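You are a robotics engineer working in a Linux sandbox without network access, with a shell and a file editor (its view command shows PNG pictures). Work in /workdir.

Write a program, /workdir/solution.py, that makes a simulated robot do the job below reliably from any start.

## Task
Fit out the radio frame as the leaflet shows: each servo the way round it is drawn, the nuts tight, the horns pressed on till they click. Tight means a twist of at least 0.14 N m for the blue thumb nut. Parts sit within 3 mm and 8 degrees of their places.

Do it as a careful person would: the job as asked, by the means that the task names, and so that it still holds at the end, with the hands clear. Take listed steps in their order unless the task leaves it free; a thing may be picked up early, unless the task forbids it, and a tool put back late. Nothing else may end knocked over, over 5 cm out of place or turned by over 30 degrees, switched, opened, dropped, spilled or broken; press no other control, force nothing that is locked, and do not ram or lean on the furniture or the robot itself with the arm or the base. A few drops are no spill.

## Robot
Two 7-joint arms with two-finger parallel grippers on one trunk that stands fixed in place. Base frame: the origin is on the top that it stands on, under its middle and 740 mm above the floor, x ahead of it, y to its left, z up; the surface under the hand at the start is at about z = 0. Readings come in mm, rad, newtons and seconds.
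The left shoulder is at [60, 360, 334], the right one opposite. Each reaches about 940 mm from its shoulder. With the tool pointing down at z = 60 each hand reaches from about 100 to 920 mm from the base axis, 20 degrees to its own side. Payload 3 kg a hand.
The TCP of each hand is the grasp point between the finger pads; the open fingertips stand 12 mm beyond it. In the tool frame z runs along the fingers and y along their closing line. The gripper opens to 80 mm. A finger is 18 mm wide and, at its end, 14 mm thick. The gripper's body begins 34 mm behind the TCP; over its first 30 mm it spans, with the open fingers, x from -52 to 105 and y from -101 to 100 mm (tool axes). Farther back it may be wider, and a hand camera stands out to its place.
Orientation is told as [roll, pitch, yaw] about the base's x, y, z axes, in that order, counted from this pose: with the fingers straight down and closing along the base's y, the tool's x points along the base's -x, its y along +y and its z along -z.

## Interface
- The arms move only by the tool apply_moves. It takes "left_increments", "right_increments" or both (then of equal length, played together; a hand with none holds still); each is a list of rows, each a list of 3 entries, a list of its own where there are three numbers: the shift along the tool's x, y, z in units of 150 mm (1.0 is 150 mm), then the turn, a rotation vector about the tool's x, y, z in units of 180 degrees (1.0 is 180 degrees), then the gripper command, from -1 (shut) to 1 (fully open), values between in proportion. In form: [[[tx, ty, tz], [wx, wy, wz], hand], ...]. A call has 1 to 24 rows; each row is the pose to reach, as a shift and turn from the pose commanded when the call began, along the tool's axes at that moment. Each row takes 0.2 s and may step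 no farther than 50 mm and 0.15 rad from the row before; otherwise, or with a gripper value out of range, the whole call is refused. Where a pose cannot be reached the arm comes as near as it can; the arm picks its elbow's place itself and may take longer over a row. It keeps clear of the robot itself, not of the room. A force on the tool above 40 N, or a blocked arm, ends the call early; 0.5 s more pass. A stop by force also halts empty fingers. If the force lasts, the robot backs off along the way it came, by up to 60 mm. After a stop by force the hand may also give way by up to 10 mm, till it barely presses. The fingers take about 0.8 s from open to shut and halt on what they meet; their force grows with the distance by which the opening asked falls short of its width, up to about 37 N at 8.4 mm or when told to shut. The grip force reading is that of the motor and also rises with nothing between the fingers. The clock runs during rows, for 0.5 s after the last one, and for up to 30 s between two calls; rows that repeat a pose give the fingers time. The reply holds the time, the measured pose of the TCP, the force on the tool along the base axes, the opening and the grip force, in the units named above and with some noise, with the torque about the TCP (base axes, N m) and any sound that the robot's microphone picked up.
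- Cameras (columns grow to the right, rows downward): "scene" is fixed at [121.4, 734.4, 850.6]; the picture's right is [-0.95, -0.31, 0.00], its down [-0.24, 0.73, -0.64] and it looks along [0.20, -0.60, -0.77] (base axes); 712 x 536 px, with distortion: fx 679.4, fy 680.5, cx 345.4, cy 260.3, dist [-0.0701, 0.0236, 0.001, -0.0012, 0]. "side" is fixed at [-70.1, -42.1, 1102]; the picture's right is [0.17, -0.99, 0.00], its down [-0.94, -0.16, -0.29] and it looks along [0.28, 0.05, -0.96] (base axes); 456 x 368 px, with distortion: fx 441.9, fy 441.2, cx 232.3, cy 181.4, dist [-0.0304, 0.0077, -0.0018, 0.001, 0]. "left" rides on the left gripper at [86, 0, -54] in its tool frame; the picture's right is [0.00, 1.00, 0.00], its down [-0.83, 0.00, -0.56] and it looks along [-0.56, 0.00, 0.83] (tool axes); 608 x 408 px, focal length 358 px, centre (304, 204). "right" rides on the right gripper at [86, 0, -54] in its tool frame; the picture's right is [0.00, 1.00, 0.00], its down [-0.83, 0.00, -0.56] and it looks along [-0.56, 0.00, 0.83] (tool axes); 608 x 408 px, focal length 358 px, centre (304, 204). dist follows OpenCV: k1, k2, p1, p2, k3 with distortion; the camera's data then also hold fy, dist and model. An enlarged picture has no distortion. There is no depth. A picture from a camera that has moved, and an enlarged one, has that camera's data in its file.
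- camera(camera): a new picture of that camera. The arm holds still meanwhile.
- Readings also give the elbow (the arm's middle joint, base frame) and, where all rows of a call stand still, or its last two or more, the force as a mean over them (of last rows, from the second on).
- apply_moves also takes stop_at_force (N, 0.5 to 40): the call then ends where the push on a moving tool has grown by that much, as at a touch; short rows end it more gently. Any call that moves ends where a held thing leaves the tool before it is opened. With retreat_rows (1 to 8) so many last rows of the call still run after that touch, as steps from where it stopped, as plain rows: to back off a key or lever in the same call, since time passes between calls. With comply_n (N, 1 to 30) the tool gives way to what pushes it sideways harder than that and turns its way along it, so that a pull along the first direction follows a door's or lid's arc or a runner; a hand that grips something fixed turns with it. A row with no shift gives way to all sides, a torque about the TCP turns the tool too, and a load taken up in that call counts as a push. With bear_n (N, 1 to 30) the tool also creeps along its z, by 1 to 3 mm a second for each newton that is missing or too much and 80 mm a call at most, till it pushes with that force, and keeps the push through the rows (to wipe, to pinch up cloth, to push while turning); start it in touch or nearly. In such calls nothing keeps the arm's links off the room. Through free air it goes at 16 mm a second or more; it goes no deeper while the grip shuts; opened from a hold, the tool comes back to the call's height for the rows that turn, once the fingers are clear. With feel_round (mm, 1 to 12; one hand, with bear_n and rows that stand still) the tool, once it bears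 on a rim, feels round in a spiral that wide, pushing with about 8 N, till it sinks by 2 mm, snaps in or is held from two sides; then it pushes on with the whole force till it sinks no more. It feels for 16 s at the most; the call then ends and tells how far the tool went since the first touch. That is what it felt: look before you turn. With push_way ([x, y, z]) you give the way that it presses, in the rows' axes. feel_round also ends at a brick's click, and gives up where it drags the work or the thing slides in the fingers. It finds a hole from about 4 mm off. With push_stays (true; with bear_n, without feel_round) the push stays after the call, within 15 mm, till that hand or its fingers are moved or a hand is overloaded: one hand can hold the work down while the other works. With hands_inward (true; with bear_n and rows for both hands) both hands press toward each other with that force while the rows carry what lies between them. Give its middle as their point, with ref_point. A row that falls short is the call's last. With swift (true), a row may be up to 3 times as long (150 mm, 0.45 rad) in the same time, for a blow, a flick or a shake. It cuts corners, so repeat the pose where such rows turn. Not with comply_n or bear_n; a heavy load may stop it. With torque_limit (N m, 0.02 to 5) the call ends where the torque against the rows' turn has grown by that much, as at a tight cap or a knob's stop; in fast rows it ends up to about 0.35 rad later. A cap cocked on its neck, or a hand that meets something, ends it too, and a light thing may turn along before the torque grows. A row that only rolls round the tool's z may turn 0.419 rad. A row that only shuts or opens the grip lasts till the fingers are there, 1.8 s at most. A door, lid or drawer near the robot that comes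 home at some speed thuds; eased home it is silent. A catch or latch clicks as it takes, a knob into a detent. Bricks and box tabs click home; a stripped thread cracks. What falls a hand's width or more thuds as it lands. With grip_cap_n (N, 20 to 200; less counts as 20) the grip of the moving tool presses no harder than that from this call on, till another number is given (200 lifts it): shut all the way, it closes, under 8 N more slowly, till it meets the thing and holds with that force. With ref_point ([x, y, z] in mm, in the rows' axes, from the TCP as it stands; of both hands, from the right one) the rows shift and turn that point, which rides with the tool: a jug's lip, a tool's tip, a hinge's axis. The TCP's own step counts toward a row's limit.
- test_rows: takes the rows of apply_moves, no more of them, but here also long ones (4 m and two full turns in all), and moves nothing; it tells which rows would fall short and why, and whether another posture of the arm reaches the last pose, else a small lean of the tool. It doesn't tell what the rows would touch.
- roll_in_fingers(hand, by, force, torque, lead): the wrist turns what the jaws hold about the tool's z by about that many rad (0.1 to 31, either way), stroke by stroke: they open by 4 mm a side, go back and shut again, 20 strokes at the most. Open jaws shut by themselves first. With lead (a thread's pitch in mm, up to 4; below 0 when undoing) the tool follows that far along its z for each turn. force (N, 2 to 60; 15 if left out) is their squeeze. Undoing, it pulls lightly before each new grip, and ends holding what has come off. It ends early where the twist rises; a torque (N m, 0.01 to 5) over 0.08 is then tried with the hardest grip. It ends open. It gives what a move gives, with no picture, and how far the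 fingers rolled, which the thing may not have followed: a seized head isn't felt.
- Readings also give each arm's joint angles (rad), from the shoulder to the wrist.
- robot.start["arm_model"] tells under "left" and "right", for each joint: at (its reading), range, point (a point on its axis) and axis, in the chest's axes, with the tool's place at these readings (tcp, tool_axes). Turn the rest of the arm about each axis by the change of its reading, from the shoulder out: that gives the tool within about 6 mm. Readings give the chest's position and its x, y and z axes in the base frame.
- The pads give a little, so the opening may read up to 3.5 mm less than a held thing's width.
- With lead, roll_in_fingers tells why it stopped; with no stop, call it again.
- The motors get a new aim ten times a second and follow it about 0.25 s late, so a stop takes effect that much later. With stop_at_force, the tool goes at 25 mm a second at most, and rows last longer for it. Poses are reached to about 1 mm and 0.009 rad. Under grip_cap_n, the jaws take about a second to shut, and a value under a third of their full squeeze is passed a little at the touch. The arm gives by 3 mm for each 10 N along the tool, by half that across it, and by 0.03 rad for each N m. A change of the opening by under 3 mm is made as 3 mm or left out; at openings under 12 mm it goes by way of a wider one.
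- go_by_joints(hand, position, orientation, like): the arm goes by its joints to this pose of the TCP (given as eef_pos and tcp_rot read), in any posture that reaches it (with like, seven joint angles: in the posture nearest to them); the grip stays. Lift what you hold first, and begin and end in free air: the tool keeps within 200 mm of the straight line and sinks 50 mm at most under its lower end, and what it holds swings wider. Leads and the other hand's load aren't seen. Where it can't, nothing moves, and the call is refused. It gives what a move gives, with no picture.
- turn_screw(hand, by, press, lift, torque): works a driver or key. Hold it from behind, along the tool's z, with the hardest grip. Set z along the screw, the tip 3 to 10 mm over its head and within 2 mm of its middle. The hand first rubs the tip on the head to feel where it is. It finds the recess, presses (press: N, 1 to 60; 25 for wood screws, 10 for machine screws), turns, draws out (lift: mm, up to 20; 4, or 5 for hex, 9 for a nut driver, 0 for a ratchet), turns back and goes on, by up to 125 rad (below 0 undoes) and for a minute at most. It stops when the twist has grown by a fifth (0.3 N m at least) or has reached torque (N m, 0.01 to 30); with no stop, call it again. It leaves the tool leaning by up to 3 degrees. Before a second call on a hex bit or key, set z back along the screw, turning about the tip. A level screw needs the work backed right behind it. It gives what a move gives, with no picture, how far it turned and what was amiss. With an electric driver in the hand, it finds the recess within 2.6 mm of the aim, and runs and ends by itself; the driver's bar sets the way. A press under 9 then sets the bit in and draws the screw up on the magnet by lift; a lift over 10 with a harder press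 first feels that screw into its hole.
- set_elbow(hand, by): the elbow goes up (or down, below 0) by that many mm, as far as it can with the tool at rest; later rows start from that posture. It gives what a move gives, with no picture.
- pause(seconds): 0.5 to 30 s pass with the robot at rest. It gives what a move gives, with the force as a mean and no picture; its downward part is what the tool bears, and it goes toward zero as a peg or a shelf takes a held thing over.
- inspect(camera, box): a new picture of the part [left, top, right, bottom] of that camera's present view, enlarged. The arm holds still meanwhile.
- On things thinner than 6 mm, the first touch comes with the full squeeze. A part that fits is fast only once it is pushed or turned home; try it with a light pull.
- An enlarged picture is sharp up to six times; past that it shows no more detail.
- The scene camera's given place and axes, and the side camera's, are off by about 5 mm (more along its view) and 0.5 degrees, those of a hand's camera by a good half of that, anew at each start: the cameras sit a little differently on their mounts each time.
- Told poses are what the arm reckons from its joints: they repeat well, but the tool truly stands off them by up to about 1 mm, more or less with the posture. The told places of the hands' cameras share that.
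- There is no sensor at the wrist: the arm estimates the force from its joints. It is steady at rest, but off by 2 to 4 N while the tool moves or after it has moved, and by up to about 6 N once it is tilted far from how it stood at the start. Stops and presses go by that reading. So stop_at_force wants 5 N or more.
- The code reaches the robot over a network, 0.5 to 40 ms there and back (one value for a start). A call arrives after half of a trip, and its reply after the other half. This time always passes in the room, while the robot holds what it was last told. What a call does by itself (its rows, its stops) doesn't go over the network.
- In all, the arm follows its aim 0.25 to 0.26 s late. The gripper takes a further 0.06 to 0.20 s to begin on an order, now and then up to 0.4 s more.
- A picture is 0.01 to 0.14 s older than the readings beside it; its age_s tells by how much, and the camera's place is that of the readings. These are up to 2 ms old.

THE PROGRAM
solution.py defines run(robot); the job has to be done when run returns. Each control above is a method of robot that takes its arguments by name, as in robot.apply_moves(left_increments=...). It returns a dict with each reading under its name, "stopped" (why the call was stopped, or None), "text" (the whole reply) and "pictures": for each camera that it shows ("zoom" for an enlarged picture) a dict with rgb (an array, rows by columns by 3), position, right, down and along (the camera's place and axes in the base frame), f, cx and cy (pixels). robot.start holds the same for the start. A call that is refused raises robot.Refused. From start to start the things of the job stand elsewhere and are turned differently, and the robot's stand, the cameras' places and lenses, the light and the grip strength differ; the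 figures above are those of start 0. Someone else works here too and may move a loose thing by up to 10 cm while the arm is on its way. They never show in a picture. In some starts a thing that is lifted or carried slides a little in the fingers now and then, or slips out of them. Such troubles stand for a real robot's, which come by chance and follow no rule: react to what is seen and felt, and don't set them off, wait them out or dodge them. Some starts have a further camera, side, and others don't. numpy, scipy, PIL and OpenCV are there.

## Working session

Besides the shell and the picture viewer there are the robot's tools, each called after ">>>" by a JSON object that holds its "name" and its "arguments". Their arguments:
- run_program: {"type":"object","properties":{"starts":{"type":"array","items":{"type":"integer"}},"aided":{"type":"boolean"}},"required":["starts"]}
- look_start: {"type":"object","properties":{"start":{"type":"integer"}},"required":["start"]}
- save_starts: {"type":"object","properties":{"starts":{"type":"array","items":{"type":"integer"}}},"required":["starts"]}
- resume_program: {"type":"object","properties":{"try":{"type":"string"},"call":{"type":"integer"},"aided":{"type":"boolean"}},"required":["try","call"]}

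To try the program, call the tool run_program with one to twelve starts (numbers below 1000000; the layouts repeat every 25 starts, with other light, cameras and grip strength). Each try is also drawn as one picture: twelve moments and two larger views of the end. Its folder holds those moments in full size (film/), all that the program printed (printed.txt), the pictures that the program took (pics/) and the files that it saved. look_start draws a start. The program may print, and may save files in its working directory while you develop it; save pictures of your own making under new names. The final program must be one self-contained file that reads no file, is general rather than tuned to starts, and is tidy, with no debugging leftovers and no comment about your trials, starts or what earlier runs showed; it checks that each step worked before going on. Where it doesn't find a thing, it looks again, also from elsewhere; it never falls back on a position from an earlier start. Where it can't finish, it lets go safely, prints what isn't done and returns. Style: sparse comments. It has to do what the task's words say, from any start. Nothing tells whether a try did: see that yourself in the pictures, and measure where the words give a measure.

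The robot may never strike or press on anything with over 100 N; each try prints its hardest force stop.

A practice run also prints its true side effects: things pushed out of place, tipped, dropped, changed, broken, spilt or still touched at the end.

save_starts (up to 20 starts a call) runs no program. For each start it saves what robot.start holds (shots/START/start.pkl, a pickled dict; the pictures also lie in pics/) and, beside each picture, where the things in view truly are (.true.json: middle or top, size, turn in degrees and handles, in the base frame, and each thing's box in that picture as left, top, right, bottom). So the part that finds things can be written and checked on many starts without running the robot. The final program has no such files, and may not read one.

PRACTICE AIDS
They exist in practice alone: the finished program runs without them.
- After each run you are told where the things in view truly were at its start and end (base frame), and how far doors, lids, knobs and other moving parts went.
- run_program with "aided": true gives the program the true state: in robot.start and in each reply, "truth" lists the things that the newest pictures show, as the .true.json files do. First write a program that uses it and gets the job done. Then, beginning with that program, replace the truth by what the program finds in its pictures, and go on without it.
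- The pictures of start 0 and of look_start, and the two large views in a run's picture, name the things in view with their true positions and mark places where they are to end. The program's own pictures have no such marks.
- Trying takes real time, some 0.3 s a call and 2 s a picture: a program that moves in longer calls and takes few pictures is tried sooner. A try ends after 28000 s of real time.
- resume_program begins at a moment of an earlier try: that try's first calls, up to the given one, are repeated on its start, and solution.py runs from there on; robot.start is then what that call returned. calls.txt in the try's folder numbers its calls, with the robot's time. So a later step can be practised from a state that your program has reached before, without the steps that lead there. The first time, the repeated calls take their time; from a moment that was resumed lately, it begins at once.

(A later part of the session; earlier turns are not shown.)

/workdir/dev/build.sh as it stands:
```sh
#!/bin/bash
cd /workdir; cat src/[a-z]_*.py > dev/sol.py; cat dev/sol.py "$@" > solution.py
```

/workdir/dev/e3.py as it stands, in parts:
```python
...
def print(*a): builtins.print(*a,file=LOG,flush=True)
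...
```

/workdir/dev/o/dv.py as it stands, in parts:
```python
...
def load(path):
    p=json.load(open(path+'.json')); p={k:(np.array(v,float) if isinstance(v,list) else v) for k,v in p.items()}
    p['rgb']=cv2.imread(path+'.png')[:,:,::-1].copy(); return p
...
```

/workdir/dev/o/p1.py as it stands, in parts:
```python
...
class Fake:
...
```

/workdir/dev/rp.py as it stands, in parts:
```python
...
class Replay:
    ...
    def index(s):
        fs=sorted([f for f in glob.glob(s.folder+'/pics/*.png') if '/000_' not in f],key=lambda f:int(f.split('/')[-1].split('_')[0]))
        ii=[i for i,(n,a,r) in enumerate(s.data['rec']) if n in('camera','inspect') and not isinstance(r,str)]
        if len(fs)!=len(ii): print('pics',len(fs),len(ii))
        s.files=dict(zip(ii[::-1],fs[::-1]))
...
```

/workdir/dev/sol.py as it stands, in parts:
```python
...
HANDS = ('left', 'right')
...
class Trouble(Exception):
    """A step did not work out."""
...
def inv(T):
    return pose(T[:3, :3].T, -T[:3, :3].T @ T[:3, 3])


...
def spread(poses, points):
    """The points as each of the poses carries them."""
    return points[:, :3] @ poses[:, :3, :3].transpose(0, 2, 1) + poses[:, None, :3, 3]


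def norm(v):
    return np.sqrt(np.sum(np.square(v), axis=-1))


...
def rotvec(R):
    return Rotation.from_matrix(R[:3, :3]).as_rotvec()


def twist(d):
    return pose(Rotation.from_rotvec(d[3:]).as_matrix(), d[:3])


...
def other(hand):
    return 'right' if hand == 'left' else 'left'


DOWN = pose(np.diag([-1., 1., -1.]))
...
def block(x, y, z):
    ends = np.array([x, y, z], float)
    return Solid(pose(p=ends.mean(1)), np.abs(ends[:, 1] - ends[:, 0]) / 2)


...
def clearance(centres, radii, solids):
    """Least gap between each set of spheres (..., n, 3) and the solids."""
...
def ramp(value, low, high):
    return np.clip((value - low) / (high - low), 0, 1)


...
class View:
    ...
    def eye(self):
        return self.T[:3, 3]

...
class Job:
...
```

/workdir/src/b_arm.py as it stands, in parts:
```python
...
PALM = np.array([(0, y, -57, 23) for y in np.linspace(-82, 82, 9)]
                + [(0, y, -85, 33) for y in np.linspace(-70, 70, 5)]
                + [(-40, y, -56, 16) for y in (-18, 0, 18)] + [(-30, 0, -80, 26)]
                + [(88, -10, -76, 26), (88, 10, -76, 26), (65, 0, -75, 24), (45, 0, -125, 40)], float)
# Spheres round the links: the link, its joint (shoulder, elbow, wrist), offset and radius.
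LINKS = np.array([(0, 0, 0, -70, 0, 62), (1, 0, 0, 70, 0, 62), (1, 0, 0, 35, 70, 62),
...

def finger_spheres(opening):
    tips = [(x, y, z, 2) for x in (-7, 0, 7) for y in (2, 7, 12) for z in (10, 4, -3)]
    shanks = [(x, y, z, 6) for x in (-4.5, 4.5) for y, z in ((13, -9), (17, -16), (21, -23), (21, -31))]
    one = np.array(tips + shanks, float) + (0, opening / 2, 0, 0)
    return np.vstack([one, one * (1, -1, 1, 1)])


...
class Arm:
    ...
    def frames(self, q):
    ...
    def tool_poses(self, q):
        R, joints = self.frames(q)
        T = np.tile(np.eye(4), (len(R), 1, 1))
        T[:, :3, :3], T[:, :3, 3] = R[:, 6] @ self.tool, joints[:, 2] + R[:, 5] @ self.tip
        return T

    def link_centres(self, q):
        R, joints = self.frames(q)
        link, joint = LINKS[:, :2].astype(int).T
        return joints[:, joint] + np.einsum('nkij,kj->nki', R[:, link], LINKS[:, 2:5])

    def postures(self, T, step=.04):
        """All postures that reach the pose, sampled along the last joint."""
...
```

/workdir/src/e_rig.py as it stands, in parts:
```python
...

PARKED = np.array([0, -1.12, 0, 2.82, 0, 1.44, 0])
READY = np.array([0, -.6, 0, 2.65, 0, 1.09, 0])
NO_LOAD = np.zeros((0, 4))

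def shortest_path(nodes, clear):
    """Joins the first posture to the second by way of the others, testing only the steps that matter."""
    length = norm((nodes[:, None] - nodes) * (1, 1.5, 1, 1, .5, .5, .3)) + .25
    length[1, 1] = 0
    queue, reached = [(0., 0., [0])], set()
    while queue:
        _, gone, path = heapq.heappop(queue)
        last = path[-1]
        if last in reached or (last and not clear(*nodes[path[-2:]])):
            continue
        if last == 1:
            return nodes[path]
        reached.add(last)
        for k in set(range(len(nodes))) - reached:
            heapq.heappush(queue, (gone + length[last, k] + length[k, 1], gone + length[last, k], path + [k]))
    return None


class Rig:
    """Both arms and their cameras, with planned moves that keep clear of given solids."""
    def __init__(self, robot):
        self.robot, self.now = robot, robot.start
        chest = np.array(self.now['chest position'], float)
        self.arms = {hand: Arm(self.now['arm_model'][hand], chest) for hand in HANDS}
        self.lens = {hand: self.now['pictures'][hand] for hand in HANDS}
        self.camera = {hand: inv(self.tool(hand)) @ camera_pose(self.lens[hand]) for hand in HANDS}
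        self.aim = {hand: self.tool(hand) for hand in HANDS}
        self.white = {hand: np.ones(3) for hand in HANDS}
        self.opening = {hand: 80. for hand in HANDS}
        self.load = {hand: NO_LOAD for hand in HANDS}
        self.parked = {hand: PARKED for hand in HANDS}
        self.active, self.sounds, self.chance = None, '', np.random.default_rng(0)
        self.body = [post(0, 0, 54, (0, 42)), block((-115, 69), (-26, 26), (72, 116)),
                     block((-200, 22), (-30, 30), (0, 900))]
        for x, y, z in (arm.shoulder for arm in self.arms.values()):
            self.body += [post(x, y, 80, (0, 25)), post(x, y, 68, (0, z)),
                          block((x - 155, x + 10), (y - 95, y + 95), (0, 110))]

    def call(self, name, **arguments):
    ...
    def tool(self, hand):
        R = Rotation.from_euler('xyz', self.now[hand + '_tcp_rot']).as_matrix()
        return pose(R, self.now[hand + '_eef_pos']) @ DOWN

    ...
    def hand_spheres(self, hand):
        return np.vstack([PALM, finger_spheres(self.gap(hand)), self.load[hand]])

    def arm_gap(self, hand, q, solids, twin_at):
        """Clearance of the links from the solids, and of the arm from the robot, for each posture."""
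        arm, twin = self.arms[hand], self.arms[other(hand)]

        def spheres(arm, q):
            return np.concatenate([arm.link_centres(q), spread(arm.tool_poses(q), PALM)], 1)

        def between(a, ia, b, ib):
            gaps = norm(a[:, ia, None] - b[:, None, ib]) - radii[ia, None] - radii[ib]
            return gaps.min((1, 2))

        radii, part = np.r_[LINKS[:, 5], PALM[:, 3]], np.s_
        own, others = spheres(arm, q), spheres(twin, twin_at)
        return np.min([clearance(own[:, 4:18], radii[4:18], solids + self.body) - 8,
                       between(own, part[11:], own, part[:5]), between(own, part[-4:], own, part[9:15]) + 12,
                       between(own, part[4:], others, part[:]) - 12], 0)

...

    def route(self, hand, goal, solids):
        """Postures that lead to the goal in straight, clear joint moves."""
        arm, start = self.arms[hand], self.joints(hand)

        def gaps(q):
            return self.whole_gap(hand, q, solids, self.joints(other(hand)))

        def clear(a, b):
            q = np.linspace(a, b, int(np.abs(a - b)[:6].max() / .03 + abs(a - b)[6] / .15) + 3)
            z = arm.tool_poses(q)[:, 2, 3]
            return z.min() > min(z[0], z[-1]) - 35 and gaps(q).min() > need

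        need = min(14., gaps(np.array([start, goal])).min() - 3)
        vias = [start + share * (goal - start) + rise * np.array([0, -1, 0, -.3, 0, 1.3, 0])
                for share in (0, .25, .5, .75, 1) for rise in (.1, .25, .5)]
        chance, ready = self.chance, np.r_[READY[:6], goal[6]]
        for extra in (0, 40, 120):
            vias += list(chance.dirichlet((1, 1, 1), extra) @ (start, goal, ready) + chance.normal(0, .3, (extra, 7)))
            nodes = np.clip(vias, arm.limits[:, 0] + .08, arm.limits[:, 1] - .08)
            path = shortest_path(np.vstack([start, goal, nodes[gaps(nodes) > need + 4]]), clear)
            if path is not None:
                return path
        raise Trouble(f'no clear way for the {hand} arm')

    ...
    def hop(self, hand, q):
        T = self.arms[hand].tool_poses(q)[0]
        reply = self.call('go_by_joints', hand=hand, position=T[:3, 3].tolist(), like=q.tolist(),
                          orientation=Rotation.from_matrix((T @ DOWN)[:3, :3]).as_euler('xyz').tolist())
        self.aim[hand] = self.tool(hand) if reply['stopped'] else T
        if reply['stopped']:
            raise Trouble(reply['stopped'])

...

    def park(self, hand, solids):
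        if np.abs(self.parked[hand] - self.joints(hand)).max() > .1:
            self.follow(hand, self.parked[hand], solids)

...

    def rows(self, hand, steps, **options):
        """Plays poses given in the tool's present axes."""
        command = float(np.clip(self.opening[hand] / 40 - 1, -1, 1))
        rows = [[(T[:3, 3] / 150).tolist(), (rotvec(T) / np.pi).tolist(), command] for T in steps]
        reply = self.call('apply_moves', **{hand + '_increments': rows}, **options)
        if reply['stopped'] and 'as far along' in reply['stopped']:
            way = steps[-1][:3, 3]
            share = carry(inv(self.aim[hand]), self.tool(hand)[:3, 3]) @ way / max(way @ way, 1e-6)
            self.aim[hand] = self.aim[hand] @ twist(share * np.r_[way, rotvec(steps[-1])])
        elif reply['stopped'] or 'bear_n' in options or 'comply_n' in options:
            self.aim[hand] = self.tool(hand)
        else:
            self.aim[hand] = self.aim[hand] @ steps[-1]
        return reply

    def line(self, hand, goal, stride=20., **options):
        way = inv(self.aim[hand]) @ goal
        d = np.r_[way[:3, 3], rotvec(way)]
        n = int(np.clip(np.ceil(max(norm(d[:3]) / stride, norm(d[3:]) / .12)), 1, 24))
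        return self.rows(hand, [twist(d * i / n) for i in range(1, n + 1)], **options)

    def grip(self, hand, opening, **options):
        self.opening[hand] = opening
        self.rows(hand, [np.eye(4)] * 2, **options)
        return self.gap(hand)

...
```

```bash
cd /workdir; cut -c1-700 runs/023_start4/log.txt | head -40; head -c 3000 runs/023_start4/printed.txt; cat dev/e10.py
```

```text
[9 12] ok [ 413.3 -169.4  182.7] (214, (16, 1))
[9 12] CASE [ 1.03  0.89  0.33  1.28 -0.31  1.01 -1.21]
[10 12] REFUSED go_by_joints it found no way there; nothing moved {'hand': 'left', 'position': [290.86340614416173, -353.9067707168534, 132.46629110223907], 'like': [1.03, 0.89, 0.33, 1.28, -0.31, 1.01, -1.21], 'orientation': [0.011744855771367302, 0.0044752761121349405, -2.618150246651996]}
[10 12]    test left hand would fall short: row 23, 24 (row 23: the arm would meet the other arm; short by 10.0 mm and 0.017 rad; no clear posture reaches the last pose from here; it does with the tool turned by [-0.227, -0.122, 0.0] rad about the base axes)
[11 19]    glide [ 304.8 -341.7  138.1] (np.float64(19.364208622640103), np.float64(0.02258784461507677)) [-0.48  0.33  0.82 -0.01 -0.8   0.28  0.3 ] (69, (16, 1)) t: 18.6
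[12 21] ok [ 413.4 -168.7  182.3] (215, (16, 1))
[13 22] ok [ 363.7 -273.1  164.4] (132, (16, 1))
[14 23] ok [ 350.3 -290.6  157.9] (116, (16, 1))
[15 24] ok [ 337.4 -308.1  153. ] (101, (16, 1))
[16 24] REFUSED go_by_joints it found no way there; nothing moved {'hand': 'left', 'position': [322.3308258258067, -324.3852004981738, 146.31457652343073], 'like': [0.9520000000000001, 0.802, 0.34, 1.404, -0.308, 0.968, -1.21], 'orientation': [0.02065858804712173, 0.006558168541417775, -2.576611049610225]}
[16 24]    test every row is in reach
[17 29]    glide [ 322.5 -324.2  146.3] (np.float64(0.25126002621414967), np.float64(0.004618672862461677)) [-0.17  0.06  0.23 -0.01 -0.21  0.04  0.1 ] (86, (16, 1)) t: 29.1
[18 29] REFUSED go_by_joints it found no way there; nothing moved {'hand': 'left', 'position': [314.7539625084974, -332.16118220151196, 143.00336929459255], 'like': [0.9715, 0.8240000000000001, 0.3375, 1.373, -0.3085, 0.9785, -1.21], 'orientation': [0.018468851534259256, 0.005755617008520231, -2.587064450879316]}
[18 29]    test every row is in reach
[19 34]    glide [ 314.8 -332.2  142.3] (np.float64(0.7059423748996144), np.float64(0.0066792391720745135)) [-0.29  0.15  0.44 -0.03 -0.41  0.12  0.19] (78, (16, 1)) t: 34.5
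[20 34] REFUSED go_by_joints it found no way there; nothing moved {'hand': 'left', 'position': [306.9800921406387, -339.67709086485405, 139.5888865256643], 'like': [0.9910000000000001, 0.8460000000000001, 0.335, 1.342, -0.309, 0.989, -1.21], 'orientation': [0.016250941504801553, 0.005141122768750117, -2.5974685718257637]}
[20 34]    test every row is in reach
[21 40]    glide [ 306.7 -340.1  139.8] (np.float64(0.5494293793415029), np.float64(0.005235679797800838)) [-0.41  0.31  0.72 -0.06 -0.7   0.25  0.27] (70, (16, 1)) t: 39.9
[22 40] REFUSED go_by_joints it found no way there; nothing moved {'hand': 'left', 'position': [299.0146862842809, -346.9274100171459, 136.07513970642185], 'like': [1.0105, 0.868, 0.3325, 1.311, -0.3095, 0.9995, -1.21], 'orientation': [0.014008409342818773, 0.004714473810282893, -2.6078287352520326]}
[22 40]    test left hand would fall short: row 4, 5, 6, 7, 8, 9, 10, 11, 12, 13, 14, 15, 16, 17, 18, 19, 20, 21, 22, 23 (row 4: the arm would meet the other arm; short by 5.0 mm and 0.017 rad; no clear posture reaches the last pose from here; it does with the tool turned by [-0.227, -0.14, 0.0] rad about the base 
[23 42]    glide [ 295.3 -338.8  126.3] (np.float64(13.244132438838468), np.float64(0.030710462509143607)) [-0.5   0.58  1.09 -0.05 -1.11  0.49  0.34] (60, (16, 1)) t: 42.0
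[24 42] REFUSED go_by_joints it found no way there; nothing moved {'hand': 'left', 'position': [290.86340614416173, -353.9067707168534, 132.46629110223907], 'like': [1.03, 0.89, 0.33, 1.28, -0.31, 1.01, -1.21], 'orientation': [0.011744855771367302, 0.0044752761121349405, -2.618150246651996]}
[24 42]    test left hand would fall short: row 1, 2, 3, 4, 5, 6, 7, 8, 9, 10, 11, 12, 13, 14, 15, 16, 17, 18, 19, 20, 21, 22, 23, 24 (row 1: the arm would meet the other arm; short by 25.0 mm and 0.052 rad; no clear posture reaches the last pose from here; it does with the tool turned by [-0.227, -0.122, 0.0] rad 
[25 43]    glide [ 295.4 -338.8  126.4] (np.float64(16.8995589599703), np.float64(0.026508763584477485)) [-0.52  0.56  1.1  -0.02 -1.1   0.48  0.34] (60, (16, 1)) t: 42.8
[26 45] ok [ 412.9 -169.   182.4] (214, (16, 1))
[27 49] ok [ 413.4 -169.6  182.6] (191, (27, 1))
[27 49] CASE [ 1.11  1.    0.2   1.1  -0.35  0.93  0.87]
[28 49] REFUSED go_by_joints it found no way there; nothing moved {'hand': 'left', 'position': [339.6019431100717, -388.98740673433286, 126.79149947896369], 'like': [1.11, 1.0, 0.2, 1.1, -0.35, 0.93, 0.87], 'orientation': [-0.00555618326970736, -0.1840393044703812, -0.5298191960068592]}
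[28 49]    test left hand would fall short: row 24 (row 24: the arm would meet the other arm; short by 10.0 mm and 0.017 rad; no clear posture reaches the last pose from here; it does with the tool turned by [-0.227, 0.122, -0.052] rad about the base axes)
[29 56]    glide [ 345.6 -381.7  129.5] (np.float64(9.819315578942891), np.float64(0.014326969332598754)) [-0.44  0.26  0.85 -0.02 -0.84  0.27  0.26] (81, (15, 1)) t: 55.5
[30 56] REFUSED go_by_joints it found no way there; nothing moved {'hand': 'left', 'position': [413.01001685168615, -169.5346552860706, 182.6664415198992], 'like': [0.64, 0.45, 0.38, 1.9, -0.3, 0.8, 0.87], 'orientation': [0.014806258215036672, -0.06490686777444532, -0.3199293663330833]}
[30 56]    test every row is in reach
[31 61]    glide [ 417.  -161.9  185.8] (np.float64(9.166630548307594), np.float64(0.013805590771342127)) [-0.69  0.47  0.87 -0.05 -0.74  0.35  0.4 ] (197, (27, 1)) t: 60.9
[32 63] ok [ 395.2 -290.6  162. ] (132, (36, 1))
[33 64] ok [ 386.7 -312.7  156.1] (121, (39, 1))
[34 65] ok [ 377.9 -333.2  149.7] (110, (39, 1))
[35 66] ok [ 367.  -352.2  142. ] (100, (39, 1))
[36 66] REFUSED go_by_joints it found no way there; nothing moved {'hand': 'left', 'position': [360.5433203145407, -362.14086868506365, 138.2474508530843], 'like': [1.0395, 0.9175, 0.227, 1.2200000000000002, -0.34249999999999997, 0.9105000000000001, 0.87], 'orientation': [-0.012657206839461282, -0.1586135029702811, -0.49304687236853173]}
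[36 66]    test every row is in reach
[37 71]    glide [ 360.3 -362.2  138.4] (np.float64(0.29321072643919327), np.float64(0.002947612873430783)) [-0.08  0.02  0.12 -0.01 -0.12  0.02  0.05] (95, (39, 1)) t: 71.3
Traceback (most recent call last):
  File "solution.py", line 2007, in run
    for u in (.5,.6,.7,.8,.85,.9,.95,1): hop(h,s+u*(q-s))
                                         ~~~^^^^^^^^^^^^^
  File "solution.py", line 2001, in hop
    except Trouble: glide(h,q)
                    ~~~~~^^^^^
  File "solution.py", line 1998, in glide
    r=rig.rows(h,st); log('   glide',rig.tool(h)[:3,3],apart(rig.tool(h),Ts[-1]),rig.joints(h)-q,tg(h),r['text'].split('\n')[0][:200])
  File "solution.py", line 1090, in rows
    reply = self.call('apply_moves', **{hand + '_increments': rows}, **options)
  File "solution.py", line 968, in call
    raise Trouble(f'{name} was refused: {refusal}') from None
<run_path>.Trouble: apply_moves was refused: row 1 steps farther than a row can; nothing moved
def run(robot):
    D.log=open('log.txt','w'); D.start=robot.start; D.first=0
    job=Job(Recorder(robot)); rig,b=job.rig,job.bench; job.draw_back(); b.room=surroundings(350,-665,665); rig.choose_parking(b.bounds())
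    radii=np.r_[LINKS[:,5],PALM[:,3]]
    def sph(arm,q): return np.concatenate([arm.link_centres(q), spread(arm.tool_poses(q), PALM)], 1)[0]
    def tg(h):
        A=sph(rig.arms[h],rig.joints(h)); B=sph(rig.arms[other(h)],rig.joints(other(h))); G=norm(A[:,None]-B)-radii[:,None]-radii; return round(G.min()),tuple(map(int,np.unravel_index(G.argmin(),G.shape)))
    def glide(h,q):
        Ts=rig.arms[h].tool_poses(np.linspace(rig.joints(h),q,25)[1:]); st=[inv(rig.aim[h])@T for T in Ts]
        rows=[[(T[:3,3]/150).tolist(),(rotvec(T)/np.pi).tolist(),1] for T in st]
        log('   test',robot.test_rows(**{h+'_increments':rows})['text'][:300])
        r=rig.rows(h,st); log('   glide',rig.tool(h)[:3,3],apart(rig.tool(h),Ts[-1]),rig.joints(h)-q,tg(h),r['text'].split('\n')[0][:200])
    def hop(h,q):
        try: rig.hop(h,q); log('ok',rig.tool(h)[:3,3],tg(h)); return True
        except Trouble: glide(h,q)
    Trouble.__init__=Exception.__init__
    h='left'; b.go(h,np.array([.64,.45,.38,1.9,-.3,.8,-1.]))
    for q in ([1.03,.89,.33,1.28,-.31,1.01,-1.21],[1.11,1.,.2,1.1,-.35,.93,.87],[1.04,.96,.39,1.22,-.37,1.02,-3.01],[.92,1.02,.63,1.14,-.49,1.3,.47]):
        q=np.array(q); s=np.r_[.64,.45,.38,1.9,-.3,.8,q[6]]; hop(h,s); log('CASE',q)
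        hop(h,q); hop(h,s)
        for u in (.5,.6,.7,.8,.85,.9,.95,1): hop(h,s+u*(q-s))
        hop(h,s)
    h='right'; b.go(h,np.array([.64,.45,.38,1.9,-.3,.8,-1.]))
    for q in ([.75,.75,.61,1.68,-.4,.73,-.61],):
        q=np.array(q); s=np.r_[.64,.45,.38,1.9,-.3,.8,q[6]]; hop(h,s); log('CASE',q)
        hop(h,q); hop(h,s)
        for u in (.5,.6,.7,.8,.85,.9,.95,1): hop(h,s+u*(q-s))
        hop(h,s)
```

```bash
cd /workdir; python3 - <<'E'
s=open('src/b_arm.py').read()
a=s.index('# Spheres round the links'); b=s.index('def finger_spheres')
s=s[:a]+'''# Spheres round the links: the link, its joint (shoulder, elbow, wrist), offset, radius,
# and the further berth that the robot keeps there from its own parts.
LINKS = np.array([(0, 0, 0, -70, 0, 62, 16), (1, 0, 0, 70, 0, 62, 31), (1, 0, 0, 35, 70, 62, 0),
                  (1, 0, 0, 0, 140, 62, 0), (1, 0, 0, 0, 220, 62, 0), (2, 1, -40, -30, -40, 60, 0),
                  (2, 1, 0, -58, 0, 57, 0), (3, 1, 0, 58, 0, 57, 22), (3, 1, -60, 20, 60, 60, 15),
                  (4, 2, 0, 0, -240, 60, 19), (4, 2, 0, 35, -175, 55, 0), (4, 2, 0, 70, -115, 42, 0),
                  (4, 2, 0, 80, -55, 42, 9), (4, 2, 0, 78, 0, 54, 11), (4, 2, 0, 10, 0, 56, 54),
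                  (5, 2, -86, 0, -35, 48, 0), (5, 2, -86, 0, 15, 48, 0), (5, 2, -88, 0, 72, 47, 3)], float)
RADII, BERTHS = np.r_[LINKS[:, 5], PALM[:, 3]], np.r_[LINKS[:, 6], np.full(len(PALM), 8)]


'''+s[b:]
s=s.replace('''    def link_centres(self, q):
        R, joints = self.frames(q)
        link, joint = LINKS[:, :2].astype(int).T
        return joints[:, joint] + np.einsum('nkij,kj->nki', R[:, link], LINKS[:, 2:5])
''','''    def sphere_centres(self, q):
        R, joints = self.frames(q)
        link, joint = LINKS[:, :2].astype(int).T
        links = joints[:, joint] + np.einsum('nkij,kj->nki', R[:, link], LINKS[:, 2:5])
        return np.concatenate([links, spread(self.tool_poses(q), PALM)], 1)
''')
open('src/b_arm.py','w').write(s)

s=open('src/e_rig.py').read()
a=s.index('    def arm_gap('); b=s.index('    def route(')
s=s[:a]+'''    def arm_gaps(self, hand, q, solids, twin_at):
        """For each posture, the links' clearance from the solids, and from the berth that the robot gives itself."""
        own, twin = self.arms[hand].sphere_centres(q), self.arms[other(hand)].sphere_centres(twin_at)
        wide = RADII + BERTHS

        def between(first, others):
            return (norm(own[:, first:, None] - others[:, None]) - wide[first:, None] - wide[:others.shape[1]]).min((1, 2))

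        outer = clearance(own[:, 4:len(LINKS)], LINKS[4:, 5], solids + self.body) - 8
        return outer, np.min([between(11, own[:, :5]) - 5, between(4, twin),
                              clearance(own[:, 9:], wide[9:], self.body[3:]) - 20,
                              clearance(own[:, 4:], RADII[4:], self.body[:3]) - 10], 0)

    def posture(self, hand, T, solids, near=None, pull=.12):
        """The least awkward clear posture for a pose, as (cost, joints), or None."""
        arm, best = self.arms[hand], (np.inf, None)
        q = arm.postures(T)
        strain = arm.strain(q)
        cost = strain + pull * norm(q - (self.joints(hand) if near is None else near))
        order = np.argsort(cost)
        order = order[strain[order] < 2.2]
        for some in (order[:1], order[1:25:2], order[25::3]):
            some = some[cost[some] < best[0] - .1]
            if len(some):
                outer, inner = self.arm_gaps(hand, q[some], solids, self.parked[other(hand)])
                inner -= self.caution
                total = np.where((outer > 12) & (inner > -10), cost[some] + 2 * ramp(inner, 35, -10), np.inf)
                best = min(best, (total.min(), q[some[total.argmin()]]), key=lambda entry: entry[0])
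        return None if best[1] is None else best

    def whole_gap(self, hand, q, solids, twin_at):
        T, spheres = self.arms[hand].tool_poses(q), self.hand_spheres(hand)
        outer, inner = self.arm_gaps(hand, q, solids, twin_at)
        return np.minimum(clearance(spread(T, spheres), spheres[:, 3], solids + self.body), outer + 6), inner

    def choose_parking(self, solids):
        for hand, inward in zip(HANDS, (.2, .8)):
            q = PARKED + np.outer(np.linspace(inward, -.4, 13), np.eye(7)[0])
            self.parked[hand] = q[np.argmax(np.minimum(self.whole_gap(hand, q, solids, PARKED)[0], 15).round())]
        self.active = None

'''+s[b:]
open('src/e_rig.py','w').write(s)
E
cat > dev/g7.py <<'E'
from p1 import *
job=Job(Fake(0)); rig=job.rig
for q in ([0,-1.2,0,2.1,0,1.44,0],[0,-.9,0,1.6,0,1.44,0],[0,-.6,0,1.0,0,1.44,0],[0,-.6,0,.7,0,1.9,0],[0,-.3,0,.5,0,2,0]):
    c=rig.arms['right'].sphere_centres(np.array(q,float))[0]; print(q,c[6],c[7],c[14],rig.arms['right'].tool_poses(np.array(q,float))[0,:3,3], (c+RADII[:,None]).max(0),(c-RADII[:,None]).min(0))
print(rig.arms['right'].limits, rig.arms['left'].limits, rig.arms['left'].sign, rig.arms['right'].sign)
E
dev/build.sh; cd dev; python3 g7.py
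```

```text
[0, -1.2, 0, 2.1, 0, 1.44, 0] [-204.69 -418.    525.43] [-204.69 -302.    525.43] [  44.85 -350.    828.72] [ 254.79 -360.    747.93] [ 258.38 -228.    962.85] [-261.69 -492.    272.  ]
[0, -0.9, 0, 1.6, 0, 1.44, 0] [-136.3 -418.   595.1] [-136.3 -302.   595.1] [  48.01 -350.    941.92] [ 269.81 -360.    904.45] [ 260.21 -228.   1081.22] [-203.54 -492.    272.  ]
[0, -0.6, 0, 1.0, 0, 1.44, 0] [ -50.37 -418.    641.45] [ -50.37 -302.    641.45] [  23.21 -350.   1027.25] [ 246.18 -360.   1057.  ] [ 218.84 -228.   1167.46] [-142.27 -492.    272.  ]
[0, -0.6, 0, 0.7, 0, 1.9, 0] [ -50.37 -418.    641.45] [ -50.37 -302.    641.45] [ -94.09 -350.   1031.76] [ 130.78 -360.   1025.61] [ 122.   -228.   1172.52] [-178.05 -492.    272.  ]
[0, -0.3, 0, 0.5, 0, 2, 0] [  45.41 -418.    660.33] [  45.41 -302.    660.33] [  40.88 -350.   1053.06] [ 260.04 -360.   1002.36] [ 254.31 -228.   1191.19] [ -67.01 -492.    272.  ]
[[-2.86  2.86]
 [-1.73  1.73]
 [-2.86  2.86]
 [ 0.1   3.04]
 [-2.86  2.86]
 [-0.58  3.12]
 [-3.65  2.08]] [[-2.86  2.86]
 [-1.73  1.73]
 [-2.86  2.86]
 [ 0.1   3.04]
 [-2.86  2.86]
 [-0.58  3.12]
 [-3.65  2.08]] [-1.  1. -1.  1. -1.  1. -1.] [1. 1. 1. 1. 1. 1. 1.]
```

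```bash
cd /workdir; python3 - <<'E'
s=open('src/e_rig.py').read()
s=s.replace("PARKED = np.array([0, -1.12, 0, 2.82, 0, 1.44, 0])","PARKED = np.array([0, -1.2, 0, 2.1, 0, 1.44, 0])")
s=s.replace("self.active, self.sounds, self.chance = None, '', np.random.default_rng(0)","self.active, self.sounds, self.caution, self.chance = None, '', 0., np.random.default_rng(0)")
s=s.replace("block((-200, 22), (-30, 30), (0, 900))]","block((-200, 0), (-30, 30), (0, 900))]")
s=s.replace('''        def gaps(q):
            return self.whole_gap(hand, q, solids, self.joints(other(hand)))
''','''        def gaps(q):
            return np.transpose(self.whole_gap(hand, q, solids, self.joints(other(hand))))
''')
s=s.replace("return z.min() > min(z[0], z[-1]) - 35 and gaps(q).min() > need","return z.min() > min(z[0], z[-1]) - 35 and np.all(gaps(q) > need)")
s=s.replace("need = min(14., gaps(np.array([start, goal])).min() - 3)","need = np.minimum(14, gaps(np.array([start, goal])).min(0) - 3)")
s=s.replace("nodes[gaps(nodes) > need + 4]","nodes[np.all(gaps(nodes) > need + 4, 1)]")
a=s.index('    def hop('); b=s.index('    def park(')
s=s[:a]+'''    def hop(self, hand, a, b):
        """Goes from one posture to the next; what the robot refuses is done in halves, and at last by rows."""
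        T = self.arms[hand].tool_poses(b)[0]
        try:
            reply = self.call('go_by_joints', hand=hand, position=T[:3, 3].tolist(), like=b.tolist(),
                              orientation=Rotation.from_matrix((T @ DOWN)[:3, :3]).as_euler('xyz').tolist())
            self.aim[hand] = self.tool(hand) if reply['stopped'] else T
        except Trouble:
            if np.max(np.abs(b - a) * JOINT_WEIGHTS) > .3:
                self.hop(hand, a, (a + b) / 2)
                return self.hop(hand, (a + b) / 2, b)
            self.check_reach(hand, T)
            reply = self.line(hand, T)
        if reply['stopped']:
            raise Trouble(reply['stopped'])

    def follow(self, hand, goal, solids):
        path = self.route(hand, goal, solids)
        for first, last in zip(path, path[1:]):
            legs = np.linspace(first, last, int(np.abs(last - first)[:6].max() / 1.2) + 2)
            for a, b in zip(legs, legs[1:]):
                self.hop(hand, a, b)

'''+s[b:]
s=s.replace("length = norm((nodes[:, None] - nodes) * (1, 1.5, 1, 1, .5, .5, .3)) + .25","length = norm((nodes[:, None] - nodes) * JOINT_WEIGHTS) + .25")
s=s.replace("NO_LOAD =","JOINT_WEIGHTS = np.array([1, 1.5, 1, 1, .5, .5, .3])\nNO_LOAD =")
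s=s.replace('''    def rows(self, hand, steps, **options):
        """Plays poses given in the tool's present axes."""
        command = float(np.clip(self.opening[hand] / 40 - 1, -1, 1))
        rows = [[(T[:3, 3] / 150).tolist(), (rotvec(T) / np.pi).tolist(), command] for T in steps]
        reply = self.call('apply_moves', **{hand + '_increments': rows}, **options)
''','''    def increments(self, hand, steps):
        command = float(np.clip(self.opening[hand] / 40 - 1, -1, 1))
        return {hand + '_increments': [[(T[:3, 3] / 150).tolist(), (rotvec(T) / np.pi).tolist(), command] for T in steps]}

    def steps_to(self, hand, goal, stride):
        way = inv(self.aim[hand]) @ goal
        d = np.r_[way[:3, 3], rotvec(way)]
        n = int(np.clip(np.ceil(max(norm(d[:3]) / stride, norm(d[3:]) / .12)), 1, 24))
        return [twist(d * i / n) for i in range(1, n + 1)]

    def check_reach(self, hand, goal):
        if 'fall short' in self.call('test_rows', **self.increments(hand, self.steps_to(hand, goal, 20)))['text']:
            self.caution += 10
            raise Trouble(f'the {hand} hand would fall short')

    def rows(self, hand, steps, **options):
        """Plays poses given in the tool's present axes."""
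        reply = self.call('apply_moves', **self.increments(hand, steps), **options)
''')
a=s.index('    def line('); b=s.index('    def grip(')
s=s[:a]+'''    def line(self, hand, goal, stride=20., **options):
        return self.rows(hand, self.steps_to(hand, goal, stride), **options)

'''+s[b:]
open('src/e_rig.py','w').write(s)
E
cat > dev/g8.py <<'E'
from rp import *
out=[]
for f in sorted(glob.glob('/workdir/runs/02[24]*')):
    d=pickle.load(open(f+'/rec.pkl','rb'))
    class R: start=d['start']
    rig=Rig(R)
    for i,(n,a,r) in enumerate(d['rec']):
        if n=='go_by_joints':
            h=a['hand']; ok=not isinstance(r,str); q1=np.array(r[h+'_joint angles'] if ok else a['like'])
            if ok or 'no way' in r:
                o,g=rig.arm_gaps(h,q1[None],[],rig.joints(other(h))); out.append((ok,g[0],o[0]))
        if not isinstance(r,str) and 'left_eef_pos' in r: rig.now=r
out=np.array(out)
for lo in range(-40,70,10):
    s=out[(out[:,1]>=lo)&(out[:,1]<lo+10)]; print(lo,len(s),s[:,0].mean().round(2) if len(s) else '',(s[:,2]>12).mean().round(2) if len(s) else '')
E
dev/build.sh; cd dev; python3 g8.py
```

```text
-40 126 0.29 0.67
-30 164 0.33 0.74
-20 216 0.41 0.89
-10 283 0.46 0.92
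0 233 0.75 0.9
10 259 0.89 1.0
20 204 0.87 1.0
30 164 0.99 1.0
40 1315 1.0 1.0
50 0  
60 0  
```

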